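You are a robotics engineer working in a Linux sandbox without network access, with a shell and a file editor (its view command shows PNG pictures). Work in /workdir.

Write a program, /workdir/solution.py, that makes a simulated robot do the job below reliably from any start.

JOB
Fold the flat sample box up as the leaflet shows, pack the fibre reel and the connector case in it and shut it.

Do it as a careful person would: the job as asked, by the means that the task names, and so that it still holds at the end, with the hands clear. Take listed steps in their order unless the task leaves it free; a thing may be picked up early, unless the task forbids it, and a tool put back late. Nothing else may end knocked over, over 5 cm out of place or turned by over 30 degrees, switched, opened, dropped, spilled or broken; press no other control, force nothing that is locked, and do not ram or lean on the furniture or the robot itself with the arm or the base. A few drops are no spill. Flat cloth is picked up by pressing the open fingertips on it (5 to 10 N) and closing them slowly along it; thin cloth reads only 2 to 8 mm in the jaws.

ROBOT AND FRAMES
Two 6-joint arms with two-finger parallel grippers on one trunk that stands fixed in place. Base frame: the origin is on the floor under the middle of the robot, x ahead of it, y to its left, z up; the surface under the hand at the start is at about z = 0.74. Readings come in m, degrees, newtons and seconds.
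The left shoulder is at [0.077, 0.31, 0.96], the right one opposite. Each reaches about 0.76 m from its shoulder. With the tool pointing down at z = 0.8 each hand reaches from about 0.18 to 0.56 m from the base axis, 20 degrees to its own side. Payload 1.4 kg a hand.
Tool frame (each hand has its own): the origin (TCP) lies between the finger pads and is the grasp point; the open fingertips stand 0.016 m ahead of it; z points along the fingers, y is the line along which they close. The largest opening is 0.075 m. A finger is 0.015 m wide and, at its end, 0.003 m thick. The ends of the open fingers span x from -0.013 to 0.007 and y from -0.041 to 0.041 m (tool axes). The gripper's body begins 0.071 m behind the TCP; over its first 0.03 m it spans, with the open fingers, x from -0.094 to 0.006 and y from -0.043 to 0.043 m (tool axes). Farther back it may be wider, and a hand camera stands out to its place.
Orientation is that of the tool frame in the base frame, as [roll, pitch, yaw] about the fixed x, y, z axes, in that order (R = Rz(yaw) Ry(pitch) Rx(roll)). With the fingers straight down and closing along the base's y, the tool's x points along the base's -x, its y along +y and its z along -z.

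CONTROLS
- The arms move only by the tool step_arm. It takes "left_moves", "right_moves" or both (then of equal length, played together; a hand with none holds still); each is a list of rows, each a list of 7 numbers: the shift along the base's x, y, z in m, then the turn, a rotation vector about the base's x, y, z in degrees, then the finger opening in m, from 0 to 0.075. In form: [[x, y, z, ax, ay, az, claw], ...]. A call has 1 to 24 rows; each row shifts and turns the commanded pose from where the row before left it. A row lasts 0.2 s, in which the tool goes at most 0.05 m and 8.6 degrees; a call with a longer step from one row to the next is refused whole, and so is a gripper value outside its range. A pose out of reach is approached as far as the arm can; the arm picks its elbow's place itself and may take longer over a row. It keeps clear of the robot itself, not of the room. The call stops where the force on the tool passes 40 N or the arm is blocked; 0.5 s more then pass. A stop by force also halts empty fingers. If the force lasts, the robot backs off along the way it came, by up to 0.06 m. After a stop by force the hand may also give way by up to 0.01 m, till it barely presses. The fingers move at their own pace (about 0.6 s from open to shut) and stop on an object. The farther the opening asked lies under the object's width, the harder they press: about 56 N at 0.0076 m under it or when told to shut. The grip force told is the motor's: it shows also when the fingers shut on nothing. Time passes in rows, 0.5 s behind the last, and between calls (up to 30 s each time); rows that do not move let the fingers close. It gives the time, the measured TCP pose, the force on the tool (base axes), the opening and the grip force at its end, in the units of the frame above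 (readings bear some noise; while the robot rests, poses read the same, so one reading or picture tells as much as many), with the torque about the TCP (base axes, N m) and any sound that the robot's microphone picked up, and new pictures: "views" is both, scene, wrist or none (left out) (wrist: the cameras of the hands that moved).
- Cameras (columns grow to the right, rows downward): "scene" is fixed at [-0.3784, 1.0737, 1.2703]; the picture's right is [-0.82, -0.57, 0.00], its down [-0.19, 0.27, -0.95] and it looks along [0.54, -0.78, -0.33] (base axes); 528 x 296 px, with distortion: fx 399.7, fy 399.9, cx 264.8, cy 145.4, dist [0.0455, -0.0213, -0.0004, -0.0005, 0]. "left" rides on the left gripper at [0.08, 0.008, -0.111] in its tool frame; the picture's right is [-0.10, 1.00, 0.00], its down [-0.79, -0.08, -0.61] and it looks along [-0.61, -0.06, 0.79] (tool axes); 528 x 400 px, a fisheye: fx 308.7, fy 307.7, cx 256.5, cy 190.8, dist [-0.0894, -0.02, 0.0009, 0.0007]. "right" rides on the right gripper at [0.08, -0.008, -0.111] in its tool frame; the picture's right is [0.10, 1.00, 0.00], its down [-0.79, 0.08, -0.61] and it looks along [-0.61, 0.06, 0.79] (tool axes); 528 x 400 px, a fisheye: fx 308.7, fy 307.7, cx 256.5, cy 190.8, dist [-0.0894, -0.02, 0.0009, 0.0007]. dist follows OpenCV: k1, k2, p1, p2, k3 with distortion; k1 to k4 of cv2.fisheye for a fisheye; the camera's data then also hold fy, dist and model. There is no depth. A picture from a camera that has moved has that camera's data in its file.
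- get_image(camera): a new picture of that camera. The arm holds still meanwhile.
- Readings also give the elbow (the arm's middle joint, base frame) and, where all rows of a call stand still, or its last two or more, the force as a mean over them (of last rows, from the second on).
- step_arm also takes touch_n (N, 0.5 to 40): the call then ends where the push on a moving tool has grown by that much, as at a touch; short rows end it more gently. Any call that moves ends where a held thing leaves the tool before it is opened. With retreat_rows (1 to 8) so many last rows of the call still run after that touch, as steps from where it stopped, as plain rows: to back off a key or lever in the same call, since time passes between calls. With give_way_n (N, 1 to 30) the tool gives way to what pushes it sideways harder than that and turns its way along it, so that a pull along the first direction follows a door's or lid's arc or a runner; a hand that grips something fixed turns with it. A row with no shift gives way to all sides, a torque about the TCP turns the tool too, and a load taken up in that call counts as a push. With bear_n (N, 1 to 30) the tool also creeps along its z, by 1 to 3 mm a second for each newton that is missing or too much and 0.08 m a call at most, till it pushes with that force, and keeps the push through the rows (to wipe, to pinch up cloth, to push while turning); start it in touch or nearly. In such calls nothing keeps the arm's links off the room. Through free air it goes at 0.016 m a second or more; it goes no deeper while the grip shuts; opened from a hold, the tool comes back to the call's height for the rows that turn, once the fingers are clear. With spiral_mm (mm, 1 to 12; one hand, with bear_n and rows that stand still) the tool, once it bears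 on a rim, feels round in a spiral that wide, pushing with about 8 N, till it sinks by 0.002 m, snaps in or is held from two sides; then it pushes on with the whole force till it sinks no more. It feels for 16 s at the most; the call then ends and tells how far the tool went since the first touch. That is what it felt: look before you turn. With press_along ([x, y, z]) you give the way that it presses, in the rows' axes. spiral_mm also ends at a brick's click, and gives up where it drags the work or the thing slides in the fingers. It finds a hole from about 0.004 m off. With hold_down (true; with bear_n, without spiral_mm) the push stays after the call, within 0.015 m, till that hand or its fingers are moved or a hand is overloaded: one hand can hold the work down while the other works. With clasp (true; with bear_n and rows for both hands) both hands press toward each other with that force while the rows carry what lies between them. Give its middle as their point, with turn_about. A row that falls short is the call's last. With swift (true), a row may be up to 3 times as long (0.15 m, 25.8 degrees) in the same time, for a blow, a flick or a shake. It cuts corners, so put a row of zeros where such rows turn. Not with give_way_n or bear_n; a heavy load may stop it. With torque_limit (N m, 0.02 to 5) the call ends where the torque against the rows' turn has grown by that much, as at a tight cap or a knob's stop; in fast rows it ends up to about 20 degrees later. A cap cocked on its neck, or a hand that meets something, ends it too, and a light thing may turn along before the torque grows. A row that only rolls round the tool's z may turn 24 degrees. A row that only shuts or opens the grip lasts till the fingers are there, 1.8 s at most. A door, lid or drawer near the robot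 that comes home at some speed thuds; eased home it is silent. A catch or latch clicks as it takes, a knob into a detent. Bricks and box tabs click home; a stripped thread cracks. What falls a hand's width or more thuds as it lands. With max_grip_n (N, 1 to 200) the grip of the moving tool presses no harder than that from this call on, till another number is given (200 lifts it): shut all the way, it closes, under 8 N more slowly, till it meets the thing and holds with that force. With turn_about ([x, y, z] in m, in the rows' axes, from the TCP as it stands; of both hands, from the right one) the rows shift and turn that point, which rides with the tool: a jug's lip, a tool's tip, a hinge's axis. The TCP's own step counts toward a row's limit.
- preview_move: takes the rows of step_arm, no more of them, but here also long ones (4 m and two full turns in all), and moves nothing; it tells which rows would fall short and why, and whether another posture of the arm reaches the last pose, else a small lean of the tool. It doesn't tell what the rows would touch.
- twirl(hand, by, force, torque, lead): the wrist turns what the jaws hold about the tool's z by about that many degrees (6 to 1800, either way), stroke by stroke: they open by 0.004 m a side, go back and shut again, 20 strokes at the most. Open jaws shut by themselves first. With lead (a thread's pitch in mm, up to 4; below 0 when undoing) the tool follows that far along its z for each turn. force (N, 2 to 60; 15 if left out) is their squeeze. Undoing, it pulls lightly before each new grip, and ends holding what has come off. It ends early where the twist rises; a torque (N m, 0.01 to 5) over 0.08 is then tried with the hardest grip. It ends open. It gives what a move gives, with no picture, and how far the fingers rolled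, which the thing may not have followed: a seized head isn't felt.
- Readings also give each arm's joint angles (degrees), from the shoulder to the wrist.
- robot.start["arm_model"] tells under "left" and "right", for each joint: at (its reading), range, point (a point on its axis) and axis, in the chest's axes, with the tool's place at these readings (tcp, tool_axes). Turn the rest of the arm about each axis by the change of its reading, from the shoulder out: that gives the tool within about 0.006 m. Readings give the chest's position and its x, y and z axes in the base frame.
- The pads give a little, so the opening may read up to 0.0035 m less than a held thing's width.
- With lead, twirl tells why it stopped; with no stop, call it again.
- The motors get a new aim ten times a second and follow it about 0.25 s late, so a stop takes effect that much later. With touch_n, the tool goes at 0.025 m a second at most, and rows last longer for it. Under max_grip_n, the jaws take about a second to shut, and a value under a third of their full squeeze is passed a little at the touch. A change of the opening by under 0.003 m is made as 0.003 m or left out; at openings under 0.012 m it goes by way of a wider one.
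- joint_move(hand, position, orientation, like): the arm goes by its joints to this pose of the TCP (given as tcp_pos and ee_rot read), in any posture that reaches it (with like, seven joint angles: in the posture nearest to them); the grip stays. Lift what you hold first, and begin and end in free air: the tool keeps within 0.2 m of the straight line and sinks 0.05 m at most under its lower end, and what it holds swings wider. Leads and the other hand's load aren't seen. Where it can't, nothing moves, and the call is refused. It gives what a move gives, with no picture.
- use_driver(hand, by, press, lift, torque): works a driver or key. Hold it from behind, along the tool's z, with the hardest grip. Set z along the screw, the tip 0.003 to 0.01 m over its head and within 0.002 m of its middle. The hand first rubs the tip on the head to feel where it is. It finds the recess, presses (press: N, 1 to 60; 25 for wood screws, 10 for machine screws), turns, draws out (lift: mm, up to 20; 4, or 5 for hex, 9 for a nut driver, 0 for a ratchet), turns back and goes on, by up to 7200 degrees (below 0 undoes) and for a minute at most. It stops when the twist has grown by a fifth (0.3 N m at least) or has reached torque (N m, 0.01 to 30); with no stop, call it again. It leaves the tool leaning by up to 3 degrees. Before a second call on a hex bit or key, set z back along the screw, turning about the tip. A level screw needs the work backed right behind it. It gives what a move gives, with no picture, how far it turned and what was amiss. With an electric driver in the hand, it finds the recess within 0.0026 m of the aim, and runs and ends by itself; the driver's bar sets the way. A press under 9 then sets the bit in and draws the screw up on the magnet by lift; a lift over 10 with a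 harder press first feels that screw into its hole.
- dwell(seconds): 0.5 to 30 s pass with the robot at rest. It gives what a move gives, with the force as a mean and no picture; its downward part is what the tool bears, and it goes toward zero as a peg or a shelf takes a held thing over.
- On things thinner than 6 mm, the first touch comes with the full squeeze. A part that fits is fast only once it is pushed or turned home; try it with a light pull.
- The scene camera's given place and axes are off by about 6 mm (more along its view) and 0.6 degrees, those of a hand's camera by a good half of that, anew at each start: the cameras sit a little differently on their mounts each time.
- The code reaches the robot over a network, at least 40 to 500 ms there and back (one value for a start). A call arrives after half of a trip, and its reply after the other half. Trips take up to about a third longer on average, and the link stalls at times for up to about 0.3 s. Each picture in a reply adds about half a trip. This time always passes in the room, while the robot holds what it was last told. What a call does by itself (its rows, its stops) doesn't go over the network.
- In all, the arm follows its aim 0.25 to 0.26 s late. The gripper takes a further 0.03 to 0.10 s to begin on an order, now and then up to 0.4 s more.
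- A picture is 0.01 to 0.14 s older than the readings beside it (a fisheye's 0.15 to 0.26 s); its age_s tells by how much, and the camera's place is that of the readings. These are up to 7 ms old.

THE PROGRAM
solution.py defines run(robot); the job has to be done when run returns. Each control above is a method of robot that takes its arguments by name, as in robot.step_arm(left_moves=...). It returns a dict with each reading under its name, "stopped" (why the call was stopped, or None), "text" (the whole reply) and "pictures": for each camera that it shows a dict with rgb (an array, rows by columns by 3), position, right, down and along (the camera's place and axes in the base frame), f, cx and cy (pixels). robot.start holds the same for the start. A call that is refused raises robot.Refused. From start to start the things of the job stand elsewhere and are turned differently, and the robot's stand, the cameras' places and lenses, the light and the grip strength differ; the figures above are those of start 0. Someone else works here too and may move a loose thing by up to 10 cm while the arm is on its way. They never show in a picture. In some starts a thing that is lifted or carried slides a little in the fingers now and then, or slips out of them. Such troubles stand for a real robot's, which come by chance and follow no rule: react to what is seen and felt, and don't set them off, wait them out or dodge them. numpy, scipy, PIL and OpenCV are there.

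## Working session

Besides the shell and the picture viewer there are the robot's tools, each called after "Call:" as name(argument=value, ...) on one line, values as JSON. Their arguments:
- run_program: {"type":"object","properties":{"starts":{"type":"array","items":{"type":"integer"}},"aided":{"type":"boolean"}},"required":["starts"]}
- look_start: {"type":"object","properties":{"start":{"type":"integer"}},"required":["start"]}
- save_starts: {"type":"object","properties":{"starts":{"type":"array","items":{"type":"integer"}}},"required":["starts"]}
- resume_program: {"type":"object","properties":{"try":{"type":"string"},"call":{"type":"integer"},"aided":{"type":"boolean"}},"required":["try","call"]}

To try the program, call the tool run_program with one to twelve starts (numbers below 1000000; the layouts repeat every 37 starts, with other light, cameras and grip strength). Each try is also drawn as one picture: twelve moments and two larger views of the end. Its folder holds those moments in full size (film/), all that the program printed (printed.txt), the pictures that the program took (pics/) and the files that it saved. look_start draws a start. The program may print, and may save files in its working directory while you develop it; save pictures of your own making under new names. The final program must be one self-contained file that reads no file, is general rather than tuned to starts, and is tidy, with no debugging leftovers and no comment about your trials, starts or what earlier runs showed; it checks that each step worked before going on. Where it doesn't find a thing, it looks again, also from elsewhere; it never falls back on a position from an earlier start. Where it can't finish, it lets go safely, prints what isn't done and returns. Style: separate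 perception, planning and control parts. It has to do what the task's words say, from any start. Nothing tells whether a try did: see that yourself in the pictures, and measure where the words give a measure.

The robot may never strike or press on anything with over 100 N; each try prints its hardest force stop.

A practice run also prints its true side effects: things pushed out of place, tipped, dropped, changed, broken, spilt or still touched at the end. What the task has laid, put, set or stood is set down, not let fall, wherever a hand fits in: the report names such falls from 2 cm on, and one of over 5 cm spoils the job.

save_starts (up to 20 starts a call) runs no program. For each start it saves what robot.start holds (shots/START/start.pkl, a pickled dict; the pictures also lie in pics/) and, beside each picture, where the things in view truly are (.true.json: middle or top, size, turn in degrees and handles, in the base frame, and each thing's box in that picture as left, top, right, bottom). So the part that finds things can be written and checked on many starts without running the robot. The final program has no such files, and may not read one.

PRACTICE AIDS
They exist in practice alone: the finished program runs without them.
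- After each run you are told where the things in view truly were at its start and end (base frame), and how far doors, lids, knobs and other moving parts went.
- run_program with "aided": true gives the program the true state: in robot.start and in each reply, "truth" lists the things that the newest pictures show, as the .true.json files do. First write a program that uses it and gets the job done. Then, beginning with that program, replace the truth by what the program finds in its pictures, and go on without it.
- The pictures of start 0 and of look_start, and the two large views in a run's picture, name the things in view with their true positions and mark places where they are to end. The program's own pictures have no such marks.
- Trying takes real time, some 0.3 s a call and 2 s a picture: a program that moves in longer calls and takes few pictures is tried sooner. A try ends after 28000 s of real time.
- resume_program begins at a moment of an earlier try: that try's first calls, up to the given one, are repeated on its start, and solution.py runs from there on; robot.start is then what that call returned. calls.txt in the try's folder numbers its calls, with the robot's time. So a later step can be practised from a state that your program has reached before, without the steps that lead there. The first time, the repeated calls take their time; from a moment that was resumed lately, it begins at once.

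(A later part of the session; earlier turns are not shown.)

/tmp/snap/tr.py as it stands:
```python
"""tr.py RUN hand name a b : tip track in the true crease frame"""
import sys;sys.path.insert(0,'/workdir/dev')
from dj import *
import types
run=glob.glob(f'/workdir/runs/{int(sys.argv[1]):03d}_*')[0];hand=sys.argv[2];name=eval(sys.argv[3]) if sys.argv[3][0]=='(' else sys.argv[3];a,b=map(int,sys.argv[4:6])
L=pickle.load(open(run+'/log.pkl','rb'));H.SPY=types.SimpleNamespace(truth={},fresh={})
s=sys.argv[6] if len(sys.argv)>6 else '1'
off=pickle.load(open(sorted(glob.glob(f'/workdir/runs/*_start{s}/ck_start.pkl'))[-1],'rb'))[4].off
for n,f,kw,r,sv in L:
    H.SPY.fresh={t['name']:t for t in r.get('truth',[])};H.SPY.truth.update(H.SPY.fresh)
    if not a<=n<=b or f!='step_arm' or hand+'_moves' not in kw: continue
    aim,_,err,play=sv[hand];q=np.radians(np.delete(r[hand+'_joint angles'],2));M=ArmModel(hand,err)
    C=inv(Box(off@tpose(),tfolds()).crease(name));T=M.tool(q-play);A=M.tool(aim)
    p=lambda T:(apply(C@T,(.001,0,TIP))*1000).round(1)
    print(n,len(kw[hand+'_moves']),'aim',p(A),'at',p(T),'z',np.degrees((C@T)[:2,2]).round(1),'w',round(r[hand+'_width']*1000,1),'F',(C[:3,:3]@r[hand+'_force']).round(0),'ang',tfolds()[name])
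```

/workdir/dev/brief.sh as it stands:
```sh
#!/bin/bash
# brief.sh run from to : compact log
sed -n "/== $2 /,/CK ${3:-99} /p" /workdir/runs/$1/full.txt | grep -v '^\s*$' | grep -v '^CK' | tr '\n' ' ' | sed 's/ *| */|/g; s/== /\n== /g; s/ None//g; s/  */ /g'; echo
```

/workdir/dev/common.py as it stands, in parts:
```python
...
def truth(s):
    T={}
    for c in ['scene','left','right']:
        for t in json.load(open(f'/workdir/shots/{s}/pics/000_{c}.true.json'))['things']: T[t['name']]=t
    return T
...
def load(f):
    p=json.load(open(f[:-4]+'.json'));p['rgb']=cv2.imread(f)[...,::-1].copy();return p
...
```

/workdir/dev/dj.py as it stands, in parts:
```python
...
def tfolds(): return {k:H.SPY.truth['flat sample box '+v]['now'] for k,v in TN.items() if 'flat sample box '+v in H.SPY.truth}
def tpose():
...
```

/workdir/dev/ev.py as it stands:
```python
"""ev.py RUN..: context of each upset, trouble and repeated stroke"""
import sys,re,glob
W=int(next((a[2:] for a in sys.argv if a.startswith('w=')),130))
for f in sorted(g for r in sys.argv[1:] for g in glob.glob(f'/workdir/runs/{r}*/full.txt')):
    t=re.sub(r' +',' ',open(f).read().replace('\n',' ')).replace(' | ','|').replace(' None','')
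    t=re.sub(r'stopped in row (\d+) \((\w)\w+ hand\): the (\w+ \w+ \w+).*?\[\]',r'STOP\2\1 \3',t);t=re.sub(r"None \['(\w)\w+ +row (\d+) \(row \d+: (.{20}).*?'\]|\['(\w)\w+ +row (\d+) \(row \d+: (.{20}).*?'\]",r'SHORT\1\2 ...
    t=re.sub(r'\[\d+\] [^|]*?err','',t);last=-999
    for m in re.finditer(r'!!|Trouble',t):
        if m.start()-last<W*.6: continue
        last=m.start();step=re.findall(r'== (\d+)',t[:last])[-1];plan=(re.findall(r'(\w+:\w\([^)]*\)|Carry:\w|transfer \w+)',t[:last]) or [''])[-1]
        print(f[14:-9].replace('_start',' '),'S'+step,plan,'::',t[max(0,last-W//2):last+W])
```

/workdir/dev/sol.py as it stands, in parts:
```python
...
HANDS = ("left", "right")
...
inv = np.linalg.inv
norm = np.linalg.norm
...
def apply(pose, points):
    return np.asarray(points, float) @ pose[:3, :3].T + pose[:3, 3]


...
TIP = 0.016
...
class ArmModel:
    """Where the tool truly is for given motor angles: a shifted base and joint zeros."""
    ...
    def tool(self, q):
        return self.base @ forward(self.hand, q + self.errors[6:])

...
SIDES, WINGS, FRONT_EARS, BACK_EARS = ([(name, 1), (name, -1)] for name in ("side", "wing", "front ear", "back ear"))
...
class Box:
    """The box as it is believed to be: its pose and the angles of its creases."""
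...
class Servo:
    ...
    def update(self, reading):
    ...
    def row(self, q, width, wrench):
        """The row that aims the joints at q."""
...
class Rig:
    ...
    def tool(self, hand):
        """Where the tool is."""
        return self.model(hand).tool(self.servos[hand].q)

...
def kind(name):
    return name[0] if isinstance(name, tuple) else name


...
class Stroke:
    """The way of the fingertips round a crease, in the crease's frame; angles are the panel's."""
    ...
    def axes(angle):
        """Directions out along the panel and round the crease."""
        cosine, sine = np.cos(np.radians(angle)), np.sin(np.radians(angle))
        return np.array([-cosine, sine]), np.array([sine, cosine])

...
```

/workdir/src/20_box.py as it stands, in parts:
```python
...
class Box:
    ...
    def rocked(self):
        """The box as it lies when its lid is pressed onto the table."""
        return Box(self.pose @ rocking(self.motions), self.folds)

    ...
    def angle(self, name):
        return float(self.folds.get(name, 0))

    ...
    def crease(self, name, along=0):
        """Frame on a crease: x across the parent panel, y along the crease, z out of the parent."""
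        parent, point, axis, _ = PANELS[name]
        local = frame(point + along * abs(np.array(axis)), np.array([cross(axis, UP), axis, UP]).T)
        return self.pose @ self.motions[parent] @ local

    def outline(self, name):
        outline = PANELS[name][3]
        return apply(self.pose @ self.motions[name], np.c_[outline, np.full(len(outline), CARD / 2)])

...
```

```bash
cd /workdir; cat > dev/it.py <<'E'
"""it.py RUN from to: items, box and right tcp per call"""
import sys,pickle,numpy as np
log=pickle.load(open(f'/workdir/runs/{sys.argv[1]}/log.pkl','rb'))
for n,name,kw,r,st in log:
    if int(sys.argv[2])<=n<=int(sys.argv[3]):
        T={t['name']:t for t in r.get('truth',[])}
        o=[f"{k.split()[-1]}{(1000*np.array(T[k]['centre'])).round().astype(int)}{T[k]['yaw']:.0f}" for k in ('flat sample box','fibre reel','connector case') if k in T]
        hs=[f"{h[0]}{len(kw[h+'_moves'])}{(1000*np.array(r[h+'_tcp_pos'])).round().astype(int)}w{1000*r[h+'_width']:.0f}" for h in ('left','right') if h+'_moves' in kw]
        print(n,name[:4],kw.get('camera',''),*hs,*o,r.get('heard') or '',(r.get('stopped') or '')[:40])
E
python3 dev/it.py 095_start68 700 723; python3 dev/it.py 095_start13 648 669
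```

```text
700 step  r9[ 338 -125  941]w59 box[358 -49 741]112 reel[ 293 -435  753]-86 case[331 -61 755]-68  
701 get_ right box[358 -49 741]112 reel[ 293 -435  753]-86 case[331 -61 755]-68  
702 get_ scene box[358 -49 741]112 reel[ 293 -435  753]-86 case[331 -61 755]-68  
703 step  r21[ 340 -295  872]w75 box[358 -49 741]112 reel[ 293 -435  753]-86 case[331 -61 755]-68  
704 step  r21[ 297 -443  816]w75 box[358 -49 741]112 reel[ 293 -435  753]-86 case[331 -61 755]-68  
705 get_ right box[358 -49 741]112 reel[ 293 -435  753]-86 case[331 -61 755]-68  
706 step  r6[ 292 -449  790]w75 box[358 -49 741]112 reel[ 293 -435  753]-86 case[331 -61 755]-68  
707 step  r7[ 289 -448  760]w75 box[358 -49 741]112 reel[ 293 -435  753]-86 case[331 -61 755]-68  
708 step  r7[ 290 -448  760]w52 box[358 -49 741]112 reel[ 293 -435  753]-86 case[331 -61 755]-68  
709 step  r20[ 400 -283  775]w52 box[358 -49 741]112 reel[ 398 -283  753]-14 case[331 -61 755]-68  
710 step  r19[ 501 -124  776]w52 box[358 -49 741]112 reel[ 500 -132  753]56 case[331 -61 755]-68  
711 step  r19[386 -24 822]w52 box[285 -57 742]106 reel[389 -37 797]55 case[258 -67 755]-74  
712 step  r2[384 -24 821]w52 box[285 -57 741]106 reel[389 -37 797]55 case[258 -67 755]-74  
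713 step  r2[376 -27 818]w52 box[277 -65 741]102 reel[380 -41 794]55 case[251 -73 755]-77  
714 step  r9[373 -25 775]w52 box[275 -68 741]101 reel[377 -39 754]56 case[249 -75 755]-78  
715 step  r2[374 -26 775]w52 box[275 -68 741]101 reel[377 -39 753]56 case[249 -75 755]-78  
716 step  r2[374 -26 775]w52 box[275 -68 741]101 reel[377 -39 753]56 case[249 -75 755]-78  
717 step  r6[374 -26 774]w52 box[275 -68 741]101 reel[377 -39 753]56 case[249 -75 755]-78  
718 step  r4[374 -28 760]w66 box[278 -69 741]99 reel[380 -39 753]57 case[252 -75 755]-80  
719 step  r8[375 -32 820]w66 box[278 -70 741]99 reel[380 -39 753]57 case[252 -75 755]-80  
720 get_ right box[278 -70 741]99 reel[380 -39 753]57 case[252 -75 755]-80  
721 step  r13[325 -46 897]w66 box[278 -70 741]99 reel[380 -39 753]57 case[252 -75 755]-80  
722 get_ right box[278 -70 741]99 reel[380 -39 753]57 case[252 -75 755]-80  
723 get_ scene box[278 -70 741]99 reel[380 -39 753]57 case[252 -75 755]-80  
648 get_ left box[368  16 741]112 reel[ 279 -438  753]-46 case[ 387 -434  752]180  
649 get_ scene box[368  16 741]112 reel[ 279 -438  753]-46 case[ 387 -434  752]180  
650 step  l20[304 378 953]w34 box[368  16 741]112 reel[ 279 -438  753]-46 case[ 387 -434  752]180  
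651 step  r11[ 383 -432  811]w75 box[368  16 741]112 reel[ 279 -438  753]-46 case[ 387 -434  752]180  
652 get_ right box[368  16 741]112 reel[ 279 -438  753]-46 case[ 387 -434  752]180  
653 step  r6[ 386 -431  786]w75 box[368  16 741]112 reel[ 279 -438  753]-46 case[ 387 -434  752]180  
654 step  r7[ 386 -429  756]w75 box[368  16 741]112 reel[ 279 -438  753]-46 case[ 387 -434  752]180  
655 step  r2[ 384 -434  755]w75 box[368  16 741]112 reel[ 279 -438  753]-46 case[ 387 -434  752]180  
656 step  r7[ 384 -435  755]w47 box[368  16 741]112 reel[ 279 -438  753]-46 case[ 387 -436  752]179  
657 step  r24[ 362 -220  772]w46 box[368  16 741]112 reel[ 279 -438  753]-46 case[ 361 -216  753]-92  
658 step  r24[344  -4 798]w46 box[347 142 741]111 reel[ 279 -438  753]-46 case[339   2 777]-69  
659 step  r2[343  -2 800]w46 box[346 144 741]111 reel[ 279 -438  753]-46 case[338   4 778]-69  
660 step  r7[343  -1 773]w46 box[345 146 741]112 reel[ 279 -438  753]-46 case[339   6 752]-68  
661 step  r2[344  -2 772]w46 box[345 147 741]112 reel[ 279 -438  753]-46 case[339   6 752]-68  
662 step  r2[344  -2 773]w46 box[345 147 741]112 reel[ 279 -438  753]-46 case[339   6 752]-68  
663 step  r6[344  -2 772]w46 box[345 147 741]112 reel[ 279 -438  753]-46 case[339   6 752]-68  
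664 step  r4[344  -3 757]w60 box[351 144 743]108 reel[ 279 -438  753]-46 case[337   3 752]-69  
665 step  r8[347  -5 818]w60 box[350 144 741]109 reel[ 279 -438  753]-46 case[338   3 752]-70  
666 get_ right box[350 144 741]109 reel[ 279 -438  753]-46 case[338   3 752]-70  
667 step  r8[358 -58 884]w60 box[350 144 741]109 reel[ 279 -438  753]-46 case[338   3 752]-70  
668 get_ right box[350 144 741]109 reel[ 279 -438  753]-46 case[338   3 752]-70  
669 get_ scene box[350 144 741]109 reel[ 279 -438  753]-46 case[338   3 752]-70  
```

```bash
cd /workdir; cat > dev/sl.py <<'E'
"""item in the tool frame while carried"""
import sys,pickle,glob,numpy as np
sys.path.insert(0,'/workdir/dev')
from sol import *
for f in sorted(g for r in sys.argv[1:] for g in glob.glob(f'/workdir/runs/{r}*/log.pkl')):
    log=pickle.load(open(f,'rb'));cur=None;out=[]
    for n,name,kw,r,st in log:
        if name!='step_arm': continue
        T={t['name']:t for t in r.get('truth',[])}
        for h in HANDS:
            if h+'_moves' not in kw: continue
            w=r[h+'_width'];held=kw[h+'_moves'][-1][6]==0 and w>.04
            if held:
                k='fibre reel' if w>.05 else 'connector case'
                if k not in T: continue
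                m=ArmModel(h);m.errors=st[h][2];t=m.tool(np.radians(np.delete(r[h+'_joint angles'],2))-st[h][3])
                p=1000*apply(inv(t),np.array(T[k]['centre']))
                if cur is None: cur=[n,k[-4:],p,np.degrees(np.arccos(-t[2,2])),r[h+'_grip_force'],[]]
                else: cur[5].append(f"{(p-cur[2])[2]:.0f}"+(f"t{T[k]['tilt']:.0f}" if T[k].get('tilt',0)>5 else ''))
            elif cur: out.append(f"{cur[0]}{cur[1][0]} z{cur[2][2]:.0f} l{cur[3]:.0f} g{cur[4]:.0f}:"+','.join(cur[5][:4]));cur=None
    print(f[14:17],f[23:25],' | '.join(out))
E
python3 dev/sl.py 092 093 095
```

```text
092 37 42r z5 l1 g16:1,1,2,0 | 55c z6 l1 g16:1,1,-1,0 | 159c z28 l1 g0:
092 39 44r z8 l0 g17:1,1,1,1 | 57c z7 l0 g17:2,2,1,-1 | 631c z14 l15 g8:-2,-3,-2,-2 | 650r z6 l15 g16:-0,-1,-2,-1
092 40 48r z1 l1 g16:0,1,-1,-0 | 62c z3 l1 g0:1,2,1,1 | 656c z1 l15 g0:-0,2,2,2 | 677r z1 l1 g16:-0,1,2,0
092 42 42c z-1 l1 g16:1,-0,0,2 | 57r z3 l1 g15:1,0,1,-1 | 622c z4 l14 g16:1,2,2,-0 | 641r z-2 l15 g16:2,4,4,2
092 46 44c z2 l0 g0:-0,-1,-0,-2 | 61r z-7 l29 g15:5,6,5,4 | 147c z10 l3 g0: | 635c z-3 l1 g16:1,2,1,1 | 655r z-1 l1 g16:-1,-0,2,1
092 51 39r z2 l1 g16:1,2,2,0 | 63c z4 l28 g0:0,-1,-1,-1 | 673c z5 l16 g6:0,1,2,1 | 692r z3 l14 g17:-1,2,2,2
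093 37 43r z8 l1 g16:0,2,-0,2 | 57c z6 l1 g0:3,2,-0,1 | 885c z13 l14 g17:2,2,4,-3 | 922r z1 l15 g16:7,7,5,8
093 44 43r z3 l1 g15:3,3,4,1 | 58c z2 l1 g1:2,1,1,1 | 690c z10 l14 g0:1,0,1,1 | 713r z-0 l16 g16:3,3,4,4
093 47 42c z4 l0 g1:3,3,4,4 | 62r z7 l0 g16:3,3,2,5 | 656c z11 l15 g11:-2,-6,-8,-6 | 697r z6 l1 g17:-4,-5,-4,-4
093 49 42c z2 l0 g17:0,1,-1 | 384c z185 l37 g0: | 573c z0 l1 g1:-0,1,1,1 | 597r z2 l1 g16:-1,2,4,3
093 56 42r z4 l0 g16:-0,1,-0,1 | 56c z5 l0 g0:1,1,1,0 | 637c z6 l0 g17:6,6,6,5 | 655r z4 l0 g16:0,1,0,1
093 57 45r z-0 l1 g16:2,2,1,1 | 62c z0 l14 g11:2,2,1,1
093 58 79c z8 l1 g0:-0,1,1,0 | 98r z13 l46 g16:1,-2,-3,-1 | 751c z5 l1 g12:2,7,6,7 | 774r z8 l1 g16:-2,-1,-1,1
093 62 46r z-2 l0 g19:2,1,1,2 | 73c z-2 l1 g18:1,2,1,1 | 863c z-0 l0 g16:1,1,1,-1 | 886r z-1 l1 g21:-1,-1,-1,-1
093 66 43c z2 l1 g0:0,-0,-0,0 | 57r z-6 l45 g16:0,3,1,2 | 313c z-1 l2 g0: | 345c z17 l2 g0:
093 68 43c z-4 l1 g19:4,4,3,1 | 62r z-1 l1 g20:2,3,2,3
093 72 42r z3 l1 g15:1,1,-0,2 | 59c z5 l1 g16:1,0,0,-2
093 73 40c z4 l2 g18:0,0,0,1 | 52r z5 l29 g17:0,0,-0,1 | 599r z-23 l14 g3:29,30,31,28 | 617r z2 l2 g16:1,0,-0,-0
095 11 45r z-2 l1 g16:1,2,1,2 | 62c z-3 l1 g10:1,2,1,1 | 671c z-3 l14 g16:1,3,2,4 | 711r z-2 l1 g16:-1,-1,-1,-2
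095 13 46r z-1 l1 g17:1,2,3 | 60c z-0 l1 g17:0,-0,0,1 | 656c z-1 l14 g18:16,18,20,18 | 695r z-0 l1 g17:-1,-1,0,0
095 15 52r z5 l28 g15:-2,-1,-1,-0 | 66c z0 l1 g0:1,-0,-1,1 | 605c z-1 l15 g1:1,2,1,1 | 623r z-1 l1 g15:0,0,-0,-0
095 16 42c z6 l1 g17:0,-0,1,-2 | 57r z5 l0 g19:-0,1,1,-0 | 641c z5 l14 g18:1,2,2,2 | 661r z7 l0 g20:-1,0,-1,0
095 4/ 40r z2 l1 g16:0,1,0,0 | 58c z3 l15 g0:1,1,1,2 | 646c z3 l15 g18:2,3,3,3 | 689r z7 l1 g17:-1,-0,-1,0
095 57 44r z-1 l1 g17:7,7,7,6 | 59c z5 l15 g0:3,0,2 | 688c z3 l14 g0:-0,-1,-1,-0 | 706r z1 l1 g16:0,-0,1,-1
095 6/ 41r z-0 l2 g16:2,2,3,3 | 55c z1 l2 g0:0,0,1,-0 | 692c z4 l13 g0:1,2,1,3 | 714r z3 l16 g15:0,-1,3,1
095 62 43r z-1 l1 g20:1,1,2,2 | 65c z-3 l1 g19:1,2,0,2 | 715c z-5 l15 g18:1,5,4,5 | 737r z2 l15 g21:-6,-8,-8,-8
095 66 42c z1 l1 g3:1,1,-0,-2 | 56r z-8 l45 g16:-3,-1,-1,0 | 668r z-2 l15 g1:1 | 679c z0 l15 g17:-0,-1,-0,0 | 727r z1 l1 g15:-0,1,1,2
095 68 42c z-3 l1 g12:3,4,4,1 | 58r z2 l1 g20:1,2,4,2 | 691c z7 l15 g19:-4,-7,-8,-7 | 708r z-2 l15 g16:19,18,21,19
095 72 44r z5 l0 g15:1,1,-0,-1 | 60c z4 l1 g1:1,0,-0,-1 | 633c z7 l15 g0:2,2,2,1 | 652r z6 l1 g15:1,-1,1,2
095 8/ 42c z1 l1 g18:-1,-1,-1,-1 | 54r z-4 l29 g19:2,4,3,3 | 606c z-1 l14 g18:3,3,4,3 | 625r z0 l1 g19:-1,-1,-1,-2
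```

```bash
cd /workdir; cat > dev/mv.py <<'E'
"""jumps of things while no hand is low near them"""
import sys,pickle,glob,numpy as np
for f in sorted(g for r in sys.argv[1:] for g in glob.glob(f'/workdir/runs/{r}*/log.pkl')):
    try: log=pickle.load(open(f,'rb'))
    except Exception: continue
    last={};out=[];tc=[]
    for n,name,kw,r,st in log:
        if 'left_tcp_pos' in r: tc.append((n,np.array([r['left_tcp_pos'],r['right_tcp_pos']])))
        for t in r.get('truth',[]):
            k=t['name']
            if k.startswith('flat sample box ') or 'centre' not in t: continue
            c=np.array(t['centre'])
            if k in last:
                d=np.linalg.norm(c-last[k][1])
                P=np.concatenate([p for m,p in tc if m>=last[k][0]-1] or [np.zeros((1,3))]);P=P[P[:,2]<.83]
                near=min([9]+[np.linalg.norm(P-x,axis=1).min() for x in (c,last[k][1]) if len(P)])
                if d>.012 and near>(.3 if 'box' in k else .05): out.append(f"{last[k][0]}-{n} {k} {1000*d:.0f} near{1000*near:.0f}")
            last[k]=n,c
    if out: print(f[14:25],out)
print(sorted(last))
E
python3 dev/mv.py 08 09
```

```text
086_start9/ ['550-551 connector case 184 near208']
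087_start14 ['32-33 fibre reel 67 near61']
087_start5/ ['45-46 fibre reel 88 near69']
088_start2/ ['653-654 fibre reel 149 near92', '653-654 connector case 149 near114']
088_start9/ ['568-569 flat sample box 769 near9000']
089_start9/ ['573-574 flat sample box 163 near9000', '574-575 flat sample box 362 near9000']
091_start47 ['61-62 connector case 64 near59']
091_start57 ['78-79 connector case 79 near65']
092_start40 ['39-40 fibre reel 58 near59', '697-698 fibre reel 20 near93', '697-698 connector case 28 near93', '698-699 fibre reel 34 near92', '698-699 connector case 29 near100']
092_start46 ['679-680 fibre reel 20 near75', '679-680 connector case 38 near50', '680-681 fibre reel 22 near64']
092_start51 ['712-713 fibre reel 27 near65', '712-713 connector case 31 near88', '713-714 fibre reel 41 near66', '713-714 connector case 32 near93']
093_start37 ['263-447 leaflet 21 near243']
093_start44 ['187-300 leaflet 15 near176']
093_start47 ['52-53 fibre reel 68 near70', '678-679 connector case 16 near88', '680-681 connector case 19 near109', '719-720 connector case 34 near94', '720-721 fibre reel 26 near78', '720-721 connector case 28 near74']
093_start49 ['616-617 fibre reel 19 near85', '617-618 fibre reel 17 near71']
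093_start62 ['739-740 flat sample box 12 near9000', '908-909 fibre reel 21 near113', '908-909 connector case 42 near79', '909-910 connector case 27 near71', '924-925 fibre reel 19 near88', '925-926 fibre reel 30 near75', '958-959 fibre reel 25 near97', '959-960 fibre reel 24 near74', '974-975 fibre reel 14 near87', '992-993 fibre reel 95 near106', '992-993 connector case 96 near87', '993-994 fibre reel 86 near99', '993-994 connector case 85 near90', '1006-1007 fibre reel 15 near83', '1006-1007 connector case 15 near58', '1007-1008 fibre reel 37 near69', '1012-1013 fibre reel 13 near74', '1012-1013 connector case 12 near67', '1038-1039 fibre reel 84 near110', '1038-1039 connector case 84 near89', '1052-1053 fibre reel 19 near83', '1052-1053 connector case 19 near54', '1053-1054 fibre reel 17 near72', '1055-1056 fibre reel 18 near74', '1094-1095 fibre reel 96 near109', '1094-1095 connector case 96 near92', '1109-1110 fibre reel 25 near81', '1109-1110 connector case 25 near61', '1110-1111 fibre reel 28 near72', '1116-1117 fibre reel 12 near71', '1142-1143 fibre reel 24 near104', '1142-1143 connector case 24 near58', '1143-1144 fibre reel 24 near74', '1158-1159 fibre reel 14 near79', '1158-1159 connector case 12 near126', '1173-1174 fibre reel 169 near115', '1173-1174 connector case 168 near90', '1193-1194 fibre reel 33 near70', '1193-1194 connector case 34 near53', '1199-1200 fibre reel 14 near68', '1199-1200 connector case 15 near66', '1208-1209 fibre reel 13 near80', '1227-1228 fibre reel 91 near108', '1227-1228 connector case 90 near95', '1245-1246 fibre reel 21 near82', '1245-1246 connector case 21 near72', '1246-1247 fibre reel 29 near72', '1253-1254 fibre reel 15 near69', '1253-1254 connector case 15 near64', '1262-1263 fibre reel 15 near81', '1262-1263 connector case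 15 near125', '1289-1290 fibre reel 92 near110', '1289-1290 connector case 92 near96', '1305-1306 fibre reel 49 near65', '1320-1321 fibre reel 14 near79', '1320-1321 connector case 13 near123', '1337-1338 fibre reel 26 near107', '1337-1338 connector case 26 near60', '1338-1339 fibre reel 23 near75', '1353-1354 fibre reel 17 near78', '1353-1354 connector case 16 near121', '1370-1371 fibre reel 164 near117', '1370-1371 connector case 164 near94', '1390-1391 fibre reel 38 near71', '1390-1391 connector case 37 near55', '1391-1392 fibre reel 12 near77', '1397-1398 fibre reel 12 near69', '1397-1398 connector case 12 near63', '1406-1407 fibre reel 14 near79', '1406-1407 connector case 14 near122', '1422-1423 fibre reel 91 near117', '1422-1423 connector case 91 near98', '1437-1438 fibre reel 23 near76', '1437-1438 connector case 23 near69', '1438-1439 fibre reel 34 near68', '1443-1444 fibre reel 13 near68', '1443-1444 connector case 13 near68']
093_start66 ['367-368 flat sample box 128 near646']
093_start73 ['33-34 connector case 85 near63']
095_start11 ['693-694 connector case 20 near94', '695-696 connector case 19 near88', '733-734 fibre reel 37 near75', '733-734 connector case 18 near109', '734-735 fibre reel 28 near66']
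095_start13 ['674-675 connector case 85 near179', '675-676 connector case 27 near205', '676-677 connector case 86 near159', '713-714 fibre reel 42 near94']
095_start4/ ['672-673 connector case 22 near102', '673-674 connector case 35 near84', '674-675 connector case 41 near86', '710-711 fibre reel 62 near95', '710-711 connector case 89 near72']
095_start57 ['725-726 connector case 57 near62', '726-727 connector case 34 near54']
095_start6/ ['733-734 fibre reel 46 near80', '733-734 connector case 36 near92', '734-735 fibre reel 15 near83', '734-735 connector case 21 near77']
095_start62 ['52-53 connector case 62 near73', '55-56 connector case 133 near65', '757-758 connector case 20 near81', '758-759 connector case 15 near69', '781-782 fibre reel 17 near50', '781-782 connector case 17 near79', '785-786 fibre reel 22 near67', '785-786 connector case 22 near70', '795-796 fibre reel 26 near118', '795-796 connector case 26 near74']
095_start66 ['702-703 connector case 66 near93']
095_start68 ['710-711 connector case 73 near94', '732-733 fibre reel 70 near105']
095_start8/ ['63-64 connector case 69 near127']
['connector case', 'fibre reel', 'flat sample box', 'leaflet']
```

```bash
cd /workdir; for s in 57 62 66 68 72 4 6 8 11 13 15 16; do python3 dev/ev.py 095_start$s/.. 2>/dev/null; done; python3 dev/ev.py 095 w=110 | cut -c1-260
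```

```text
095 11 S9 Roll:l(-90,14,15) :: 7=91+47+23|184,180,-1,4=91+67+22|185,189,-3,7=91+76+22|!! 426 STOPl2 held thing left [13. 1.4],360=87+89+50|[4.7 3.2],209=88+87+76|[ 2.4 16.9],169=91+70+100|~~ 434 h
095 13 S11 Pinch:r(90,35,17) ::  ('wing', -1) 12 Pinch:r(90,35,17)@[ 0.35 -0.08]|=0|=0|!! 514 STOPr7 held thing left 0=0|fit 72 86 3|fit 77 89 3| -2,-0,-0.0 position 12|plan ('wing', -1) 9 Pinch:r(
095 13 S11 Pinch:r(90,35,17) :: n ('wing', -1) 9 Pinch:r(90,35,17)@[ 0.33 -0.07]|=0|=0|!! 526 STOPr9 held thing left 3=-0|fit 62 65 5|fit 75 89 3| -2,-0,0.2 position 10|plan ('wing', -1) 7 Pinch:r(
095 15 S0  ::  == 0 looking round !! 7 ["left row 14 (row 14: the arm would meet the robot's body; short by 0.008 m and 3.0 degrees)"] !! 8 ["le
095 15 S0  ::  the robot's body; short by 0.008 m and 3.0 degrees)"] !! 8 ["left row 2 (row 2: the arm would meet the robot's body; short by 0.006 m and 2.0 degrees)"] !! 9 ["left
095 15 S0  ::  the robot's body; short by 0.006 m and 2.0 degrees)"] !! 9 ["left row 2 (row 2: the arm would meet the robot's body; short by 0.006 m and 2.0 degrees)"] Trouble in 
095 15 S0  ::  the robot's body; short by 0.006 m and 2.0 degrees)"] Trouble in looking round: the left hand has no free way. sights 12 54|leaflet [600. -70.] [615. -95.] 10|off [
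095 16 S9 Roll:r(90,14,0) :: 2,7=91+38+27|185,180,3,4=91+54+27|185,184,3,7=91+60+27|!! 437 STOPr10 held thing left [11.1 1.5],295=88+90+60|[1.2262 1.4664],85=90+71+109|~~ 442 heard click, click 
095 4 S9 Roll:l(-90,14,15) :: ,10=91+26+24|164,169,3,7=91+53+24|185,184,2,4=91+66+24|!! 407 STOPl2 held thing left [11.1 1.3],293=90+98+53|[5.1 3. ],145=89+73+99|~~ 411 heard click, click ~~click
095 4 S9 Roll:l(-90,14,15) :: eard click, click ~~click 411 [ 0.1 20.5],127=91+82+99|!! 413 STOPr3 force on the =89+82+97|fit 87 78 10|fit 78 71 11| -1,0,-0.2 CK 9 call 419 == 10 creasing a wing 
095 57 S9 Roll:l(-90,14,15) :: 0=91+25+24|160,162,-1,7=91+49+24|185,186,-4,6=91+74+23|!! 455 STOPl6 held thing left !! 456 STOPl7 held thing left [6.1 3.5],289=88+90+69|[1.1 5.2],85=90+71+109|~~ 4
095 62 S4 Pinch:l(-90,29,17) :: .07]z[0.1 0.2]|fit 82 84 1| 0,2,0.4 =91+1|=91+1|0=91+1|Trouble in raising a side: the left hand cannot reach [0.458 0.146 0.85 ]. fit 82 86 2| -0,2,-0.1 position 18|
095 62 S4 Pinch:l(-90,35,17) ::  Hold:r@[ 0.45 -0.06]z[-0.1 0.2]|fit 83 83 1| 1,3,-0.2 Trouble in raising a side: the left hand cannot reach [0.45 0.153 0.837]. fit 87 90 5|fit 85 90 2| -0,2,0.0 po
095 62 S4 Pinch:l(-90,35,17) :: ]z[0.1 0.2]|fit 83 85 1| -0,3,0.2 =91+1|=91+1|44=91+24|!! 237 STOPl10 held thing left 0=92+8|fit 81 90 1| -2,2,-0.1 position -6 Carry:r->[ 0.39 -0.04],-112|wall 24|f
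095 66 S7 Tuck:r(0,0,-14) :: r(0,0,-14)@[ 0.36 -0.03] Hold:l@[0.4 0.22]z[-0.1 -0.2]|!! 323 STOPr2 force on the !! 324 STOPr3 force on the 31,-9,-3,10=-45|!! 325 STOPr4 force on the 36,-4,-6,14=-
095 66 S7 Tuck:r(0,0,-14) :: orce on the !! 324 STOPr3 force on the 31,-9,-3,10=-45|!! 325 STOPr4 force on the 36,-4,-6,14=-46|fit 90 86 2| -1,2,0.0 position 21|plan ('back ear', 1) 18 Tuck:r(0,
095 66 S9 Roll:l(-90,14,15) :: 7=91+47+24|184,180,-0,5=91+68+24|185,192,-3,8=91+76+24|!! 439 STOPl8 force on the [11.9 2.8],312=88+96+52|[1.7 3.7],112=90+70+107|~~ 443 heard click, click ~~click 4
095 72 S2 transfer case ::  the lid position 11 Slide:['l', 'r']->[ 0.41 -0.04],0|!! 77 STOPr19 force on the fit 86| -3,-1,0.2 plan lid 14 Prise:l(-90,-1,0)@[0.38 0.14] Hold:r@[0.39 0.12]z[0.1
095 72 S8 Tuck:l(0,0,-14) :: :l(0,0,-14)@[0.35 0.16] Hold:r@[ 0.4 -0.05]z[-0.1 0.2]|!! 365 STOPl10 force on the -15,-3,-0,10=-2|42,42,2,7=43|87,86,5,7=86|131,129,-1,9=130|171,173,-4,11=172|fit 8
095 8 S9 Roll:r(90,14,0) :: ,10=91+18+23|158,157,5,7=91+38+25|181,186,2,8=91+65+25|!! 404 STOPr9 force on the [13.1 1.4],287=90+98+54|[2.1 1.6],88=90+71+110|~~ 408 heard click, click ~~click 40
```

```bash
cd /workdir; python3 dev/tr.py 095_start66 318 327; dev/brief.sh 095_start66 7 7 | cut -c1-500; python3 dev/tr.py 095_start72 361 367;  dev/brief.sh 095_start72 8 8 | cut -c1-400; python3 dev/tr.py 095_start13 507 515
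```

```text
318 l14 [ -46 -133   58] F[1 0 4] w0 [403  77] -158 t0 lid=20 sL=82 feL=83 beL=-44 sR=92 feR=85 beR=-42  
319 l9 [ -45 -134   10] F[1 1 3] w0 [403  77] -158 t0  
320 l8 [ -45 -133   -2] F[-2  0 16] w0 [403  77] -158 t0  
321 r22 [104 118  58] F[-1  0  4] w0 [403  77] -158 t0  
322 r12 [115 116  22] F[18 11 26] w0 [407  83] -157 t0 sR=82 beR=-44  
323 r2 [115 117  24] F[-1  2  3] w0 [407  84] -156 t0  stopped in row 2 (right hand): the force
324 l8 [ -45 -132   -3] F[ 0 -1  2] w0 r8 [116 116  23] F[-1  2  1] w0 [408  87] -156 t0  stopped in row 3 (right hand): the force
325 l8 [ -45 -131   -2] F[-1  0  3] w0 r8 [116 116  23] F[-1  2  2] w0 [409  89] -155 t0  stopped in row 4 (right hand): the force
326 [409  89] -155 t0  
327 l3 [ -45 -131   -4] F[-2 -4 17] w0 r3 [116 115  22] F[ 8 13 20] w0 [409  89] -155 t0  

== 7 tucking in a back ear position 21|plan ('back ear', 1) 18 Tuck:r(0,0,-14)@[ 0.36 -0.03] Hold:l@[0.4 0.22]z[-0.1 -0.2]|!! 323 stopped in row 2 (right hand): the force on the tool passed its limit at 42 N (the readings are from after the stop); the commanded pose is now the measured one [] !! 324 stopped in row 3 (right hand): the force on the tool passed its limit at 43 N (the readings are from after the stop); the commanded pose is now the measured one [] 31,-9,-3,10=-45|!! 325 stopped in r
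361 r15 [ -52 -134   64] F[-7 -5  2] w0 [446  90] -1 t0 lid=20 sL=86 feL=89 beL=-45 sR=92 feR=86 beR=95  
362 r9 [ -53 -138   16] F[ 0 -1  2] w0 [446  90] -1 t0  
363 r8 [ -54 -139    1] F[ 2 -2 16] w0 [446  90] -1 t0  
364 l22 [-140   77   55] F[ 4 -2 -1] w0 [446  90] -1 t0  
365 l12 [-149   77   -2] F[-2  2  4] w0 [446  90] -1 t0  stopped in row 10 (left hand): the force
366 l9 [-98 113   4] F[-4 -2  3] w0 r9 [ -55 -137    0] F[-2 -4 16] w0 [446  90] -1 t0 beL=-2  
367 l8 [-68 109   4] F[-5  1  2] w0 r8 [ -54 -138    2] F[-2 -4 16] w0 [446  90] -1 t0 beL=43  

== 8 tucking in a back ear position 15 Carry:l->[0.44 0.09],-0|wall 23|fit 82|[360] lid=20 sR=92 feR=86 beR=95 sL=86+3 feL=89 beL=-45 [0.441 0.093] -0 err -1,-1,-0.1 plan ('back ear', -1) 18 Tuck:l(0,0,-14)@[0.35 0.16] Hold:r@[ 0.4 -0.05]z[-0.1 0.2]|!! 365 stopped in row 10 (left hand): the force on the tool passed its limit at 40 N (the readings are from after the stop); the commanded pose is now
509 l15 [282 -83 189] F[ 0  0 -4] w34 [441 127] 135 t0 fr=89 rim=81 in=98 lid=22 sL=90 feL=90 beL=94 sR=92 feR=90 beR=98 wR=96  
510 r15 [-116  214   74] F[4 9 1] w66 [441 127] 135 t0  
511 r11 [-96 208  37] F[-5 -9 -2] w66 [441 127] 135 t0  
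512 r2 [-95 212  36] F[-5 -9 -3] w66 [441 127] 135 t0  
513 r5 [-104  214   33] F[5 7 1] w38 [441 127] 135 t0  
514 r12 [-126  205   46] F[0 0 0] w0 [432 140] 132 t0 lid=26  stopped in row 7 (right hand): the held 
515 l7 [269 -71 191] F[-3 -2  0] w34 r7 [-123  201   54] F[-1  0 -4] w0 [432 140] 132 t0  
```

```bash
cd /workdir; cat > dev/pn.py <<'E'
"""pn.py RUN..: for each pinch, the lower fingertip in the true panel's frame at fork and propped (mm inside edge, below face) and outcome"""
import sys,pickle,glob,re,numpy as np
sys.path.insert(0,'/workdir/dev')
import h as H
from dj import *
class S: truth={};fresh={}
H.SPY=S
for f in sorted(g for r in sys.argv[1:] for g in glob.glob(f'/workdir/runs/{r}*/log.pkl')):
    log=pickle.load(open(f,'rb'));S.truth={};out=[];hist=[]
    for i,(n,name,kw,r,st) in enumerate(log):
        S.fresh={t['name']:t for t in r.get('truth',[])};S.truth.update(S.fresh)
        if 'flat sample box' not in S.truth or name!='step_arm': continue
        t=S.truth['flat sample box']
        b=Box(tpose(),tfolds())
        if t['tilt']>4: b=b.rocked()
        hist.append((n,kw,r,st,b))
        if kw.get('max_grip_n')==25:
            h='left' if 'left_moves' in kw else 'right';row=[]
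            for (m_,kw_,r_,st_,b_) in hist[-2:]:
                m=ArmModel(h);m.errors=st_[h][2];T=m.tool(np.radians(np.delete(r_[h+'_joint angles'],2))-st_[h][3]);w=r_[h+'_width']
                tips=apply(T,np.array([(0.001,s*w/2,TIP) for s in(1,-1)]));tips=tips[np.argsort(tips[:,2])]
                k=min([*SIDES,*WINGS,'flap','inner'],key=lambda k:norm(b_.outline(k).mean(0)-tips[0]))
                L={'side':.043,'wing':.035,'flap':.035,'inner':.0417}[kind(k)]
                p=apply(inv(b_.crease(k)),tips);o,on=Stroke.axes(b_.angle(k))
                row.append(f"{1000*(L-p[0,::2]@o):.0f},{1000*p[0,::2]@on:.0f}/{1000*(L-p[1,::2]@o):.0f},{1000*p[1,::2]@on:.0f}")
            nx=log[i+1][3];out.append(f"{n}{kind(k)[0]} t{np.degrees(np.arccos(-T[2,2])):.0f} {row[1]}"+(' FAIL' if nx[h+'_width']<.001 else ''))
    print(f[14:17],f[23:25],' | '.join(out))
E
python3 dev/pn.py 095; python3 - <<'E'
import re,glob
for f in sorted(glob.glob('/workdir/runs/095*/full.txt')):
    t=open(f).read();s=t[t.index('== 4'):t.index('== 5')];l=[x for x in s.split('\n') if x.startswith('[')][-1]
    print(f[23:26],' '.join(re.findall(r'(?:s|fe|be)[LR]=\S+',l)))
E
```

```text
095 11 112s t28 5,-21/43,-0 | 181s t34 13,-25/42,-4 | 395i t36 18,-23/39,-2 | 460w t39 7,-23/35,-3 | 530w t43 -0,-22/20,-2 | 573f t18 3,-22/32,-2
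095 13 122s t33 6,-25/35,-6 | 189s t34 0,-29/29,-7 | 412i t28 8,-24/27,-5 | 458w t33 23,-21/52,-1 | 513w t34 -2,-18/28,4 FAIL | 525w t34 -8,-20/27,5 FAIL | 537w t43 -2,-15/18,5 | 587f t24 10,-17/30,4
095 15 140s t36 7,-21/38,0 | 204s t35 6,-21/35,1 | 378i t31 10,-19/29,0 | 436w t34 8,-20/38,1 | 486w t38 9,-18/38,2 | 537f t28 16,-15/36,5
095 16 138s t33 10,-16/39,4 | 201s t28 5,-15/43,7 | 408i t30 13,-15/33,4 | 467w t33 3,-29/31,-9 | 517w t39 14,-20/44,1 | 567f t27 12,-24/23,-7
095 4/ 126s t37 13,-26/42,-7 | 198s t43 -0,-20/18,-1 | 379i t34 3,-25/24,-5 | 439w t40 17,-23/45,-3 | 510w t43 2,-17/22,4 | 550f t16 14,-19/44,2
095 57 135s t27 -16,-18/23,2 | 203s t34 19,-19/50,3 | 427i t36 16,-14/37,7 | 487w t39 -8,-18/20,1 | 551w t43 11,-21/32,-0 | 588f t27 1,-17/22,3
095 6/ 129s t31 19,-19/57,1 | 194s t35 -4,-17/24,4 | 434i t33 4,-21/26,0 | 491w t40 19,-21/50,0 | 553w t44 8,-20/29,1 | 592f t18 18,-13/47,7
095 62 124s t31 -26,-11/12,9 | 186s t30 31,-9/67,13 FAIL | 232s t35 29,-12/54,6 | 266s t47 24,-16/36,1 | 465i t32 24,-9/43,10 | 524w t39 -23,-16/5,5 | 574w t34 2,-17/30,3 | 615f t33 26,-12/45,8
095 66 139s t31 11,-21/48,-1 | 206s t44 9,-19/30,3 | 407i t35 14,-17/33,2 | 469w t40 12,-24/42,-3 | 530w t43 -2,-11/18,9 | 571f t18 5,-18/36,4
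095 68 134s t31 -6,-22/32,-2 | 201s t34 14,-26/42,-5 | 432i t31 7,-22/27,-3 | 492w t38 -5,-23/26,-3 | 560w t43 19,-24/38,-5 | 602f t28 -1,-22/18,-2
095 72 125s t45 -1,-16/20,5 | 209s t35 16,-17/46,6 | 387i t32 15,-12/33,6 | 460w t33 9,-24/37,-4 | 512w t38 -6,-17/23,3 | 560f t29 11,-23/32,-2
095 8/ 107s t45 5,-22/24,-3 | 168s t35 8,-24/37,-2 | 375i t32 9,-19/28,-0 | 432w t28 7,-22/45,-1 | 489w t38 5,-23/34,-3 | 535f t28 12,-21/31,-1
11/ sR=92 feR=-45 beR=-45 sL=95 feL=-44+6 beL=-44-4
13/ sR=92 feR=-44 beR=-44 sL=95 feL=-44+5 beL=-44-4
15/ sR=95 feR=-43+6 beR=-43-4 sL=91 feL=-44 beL=-44-3
16/ sR=96 feR=-44 beR=-44+6 sL=92+3 feL=-43-3 beL=-43
4/f sR=92 feR=-41 beR=-41 sL=96 feL=-45 beL=-45
57/ sR=92 feR=-43 beR=-43 sL=95 feL=-42+6 beL=-43
6/f sR=92 feR=-42 beR=-43-3 sL=96 feL=-44+6 beL=-44
62/ sR=91 feR=-41 beR=-20 sL=95 feL=-42 beL=-42
66/ sR=91 feR=-42 beR=-42+42 sL=96 feL=-44+4 beL=-44-3
68/ sR=92 feR=-42 beR=-42+42 sL=95 feL=-43+5 beL=-43-3
72/ sR=95 feR=-43+3 beR=-43-3 sL=92 feL=-45 beL=-45
8/f sR=96 feR=-44+3 beR=-44-3 sL=91 feL=-36 beL=-40
```

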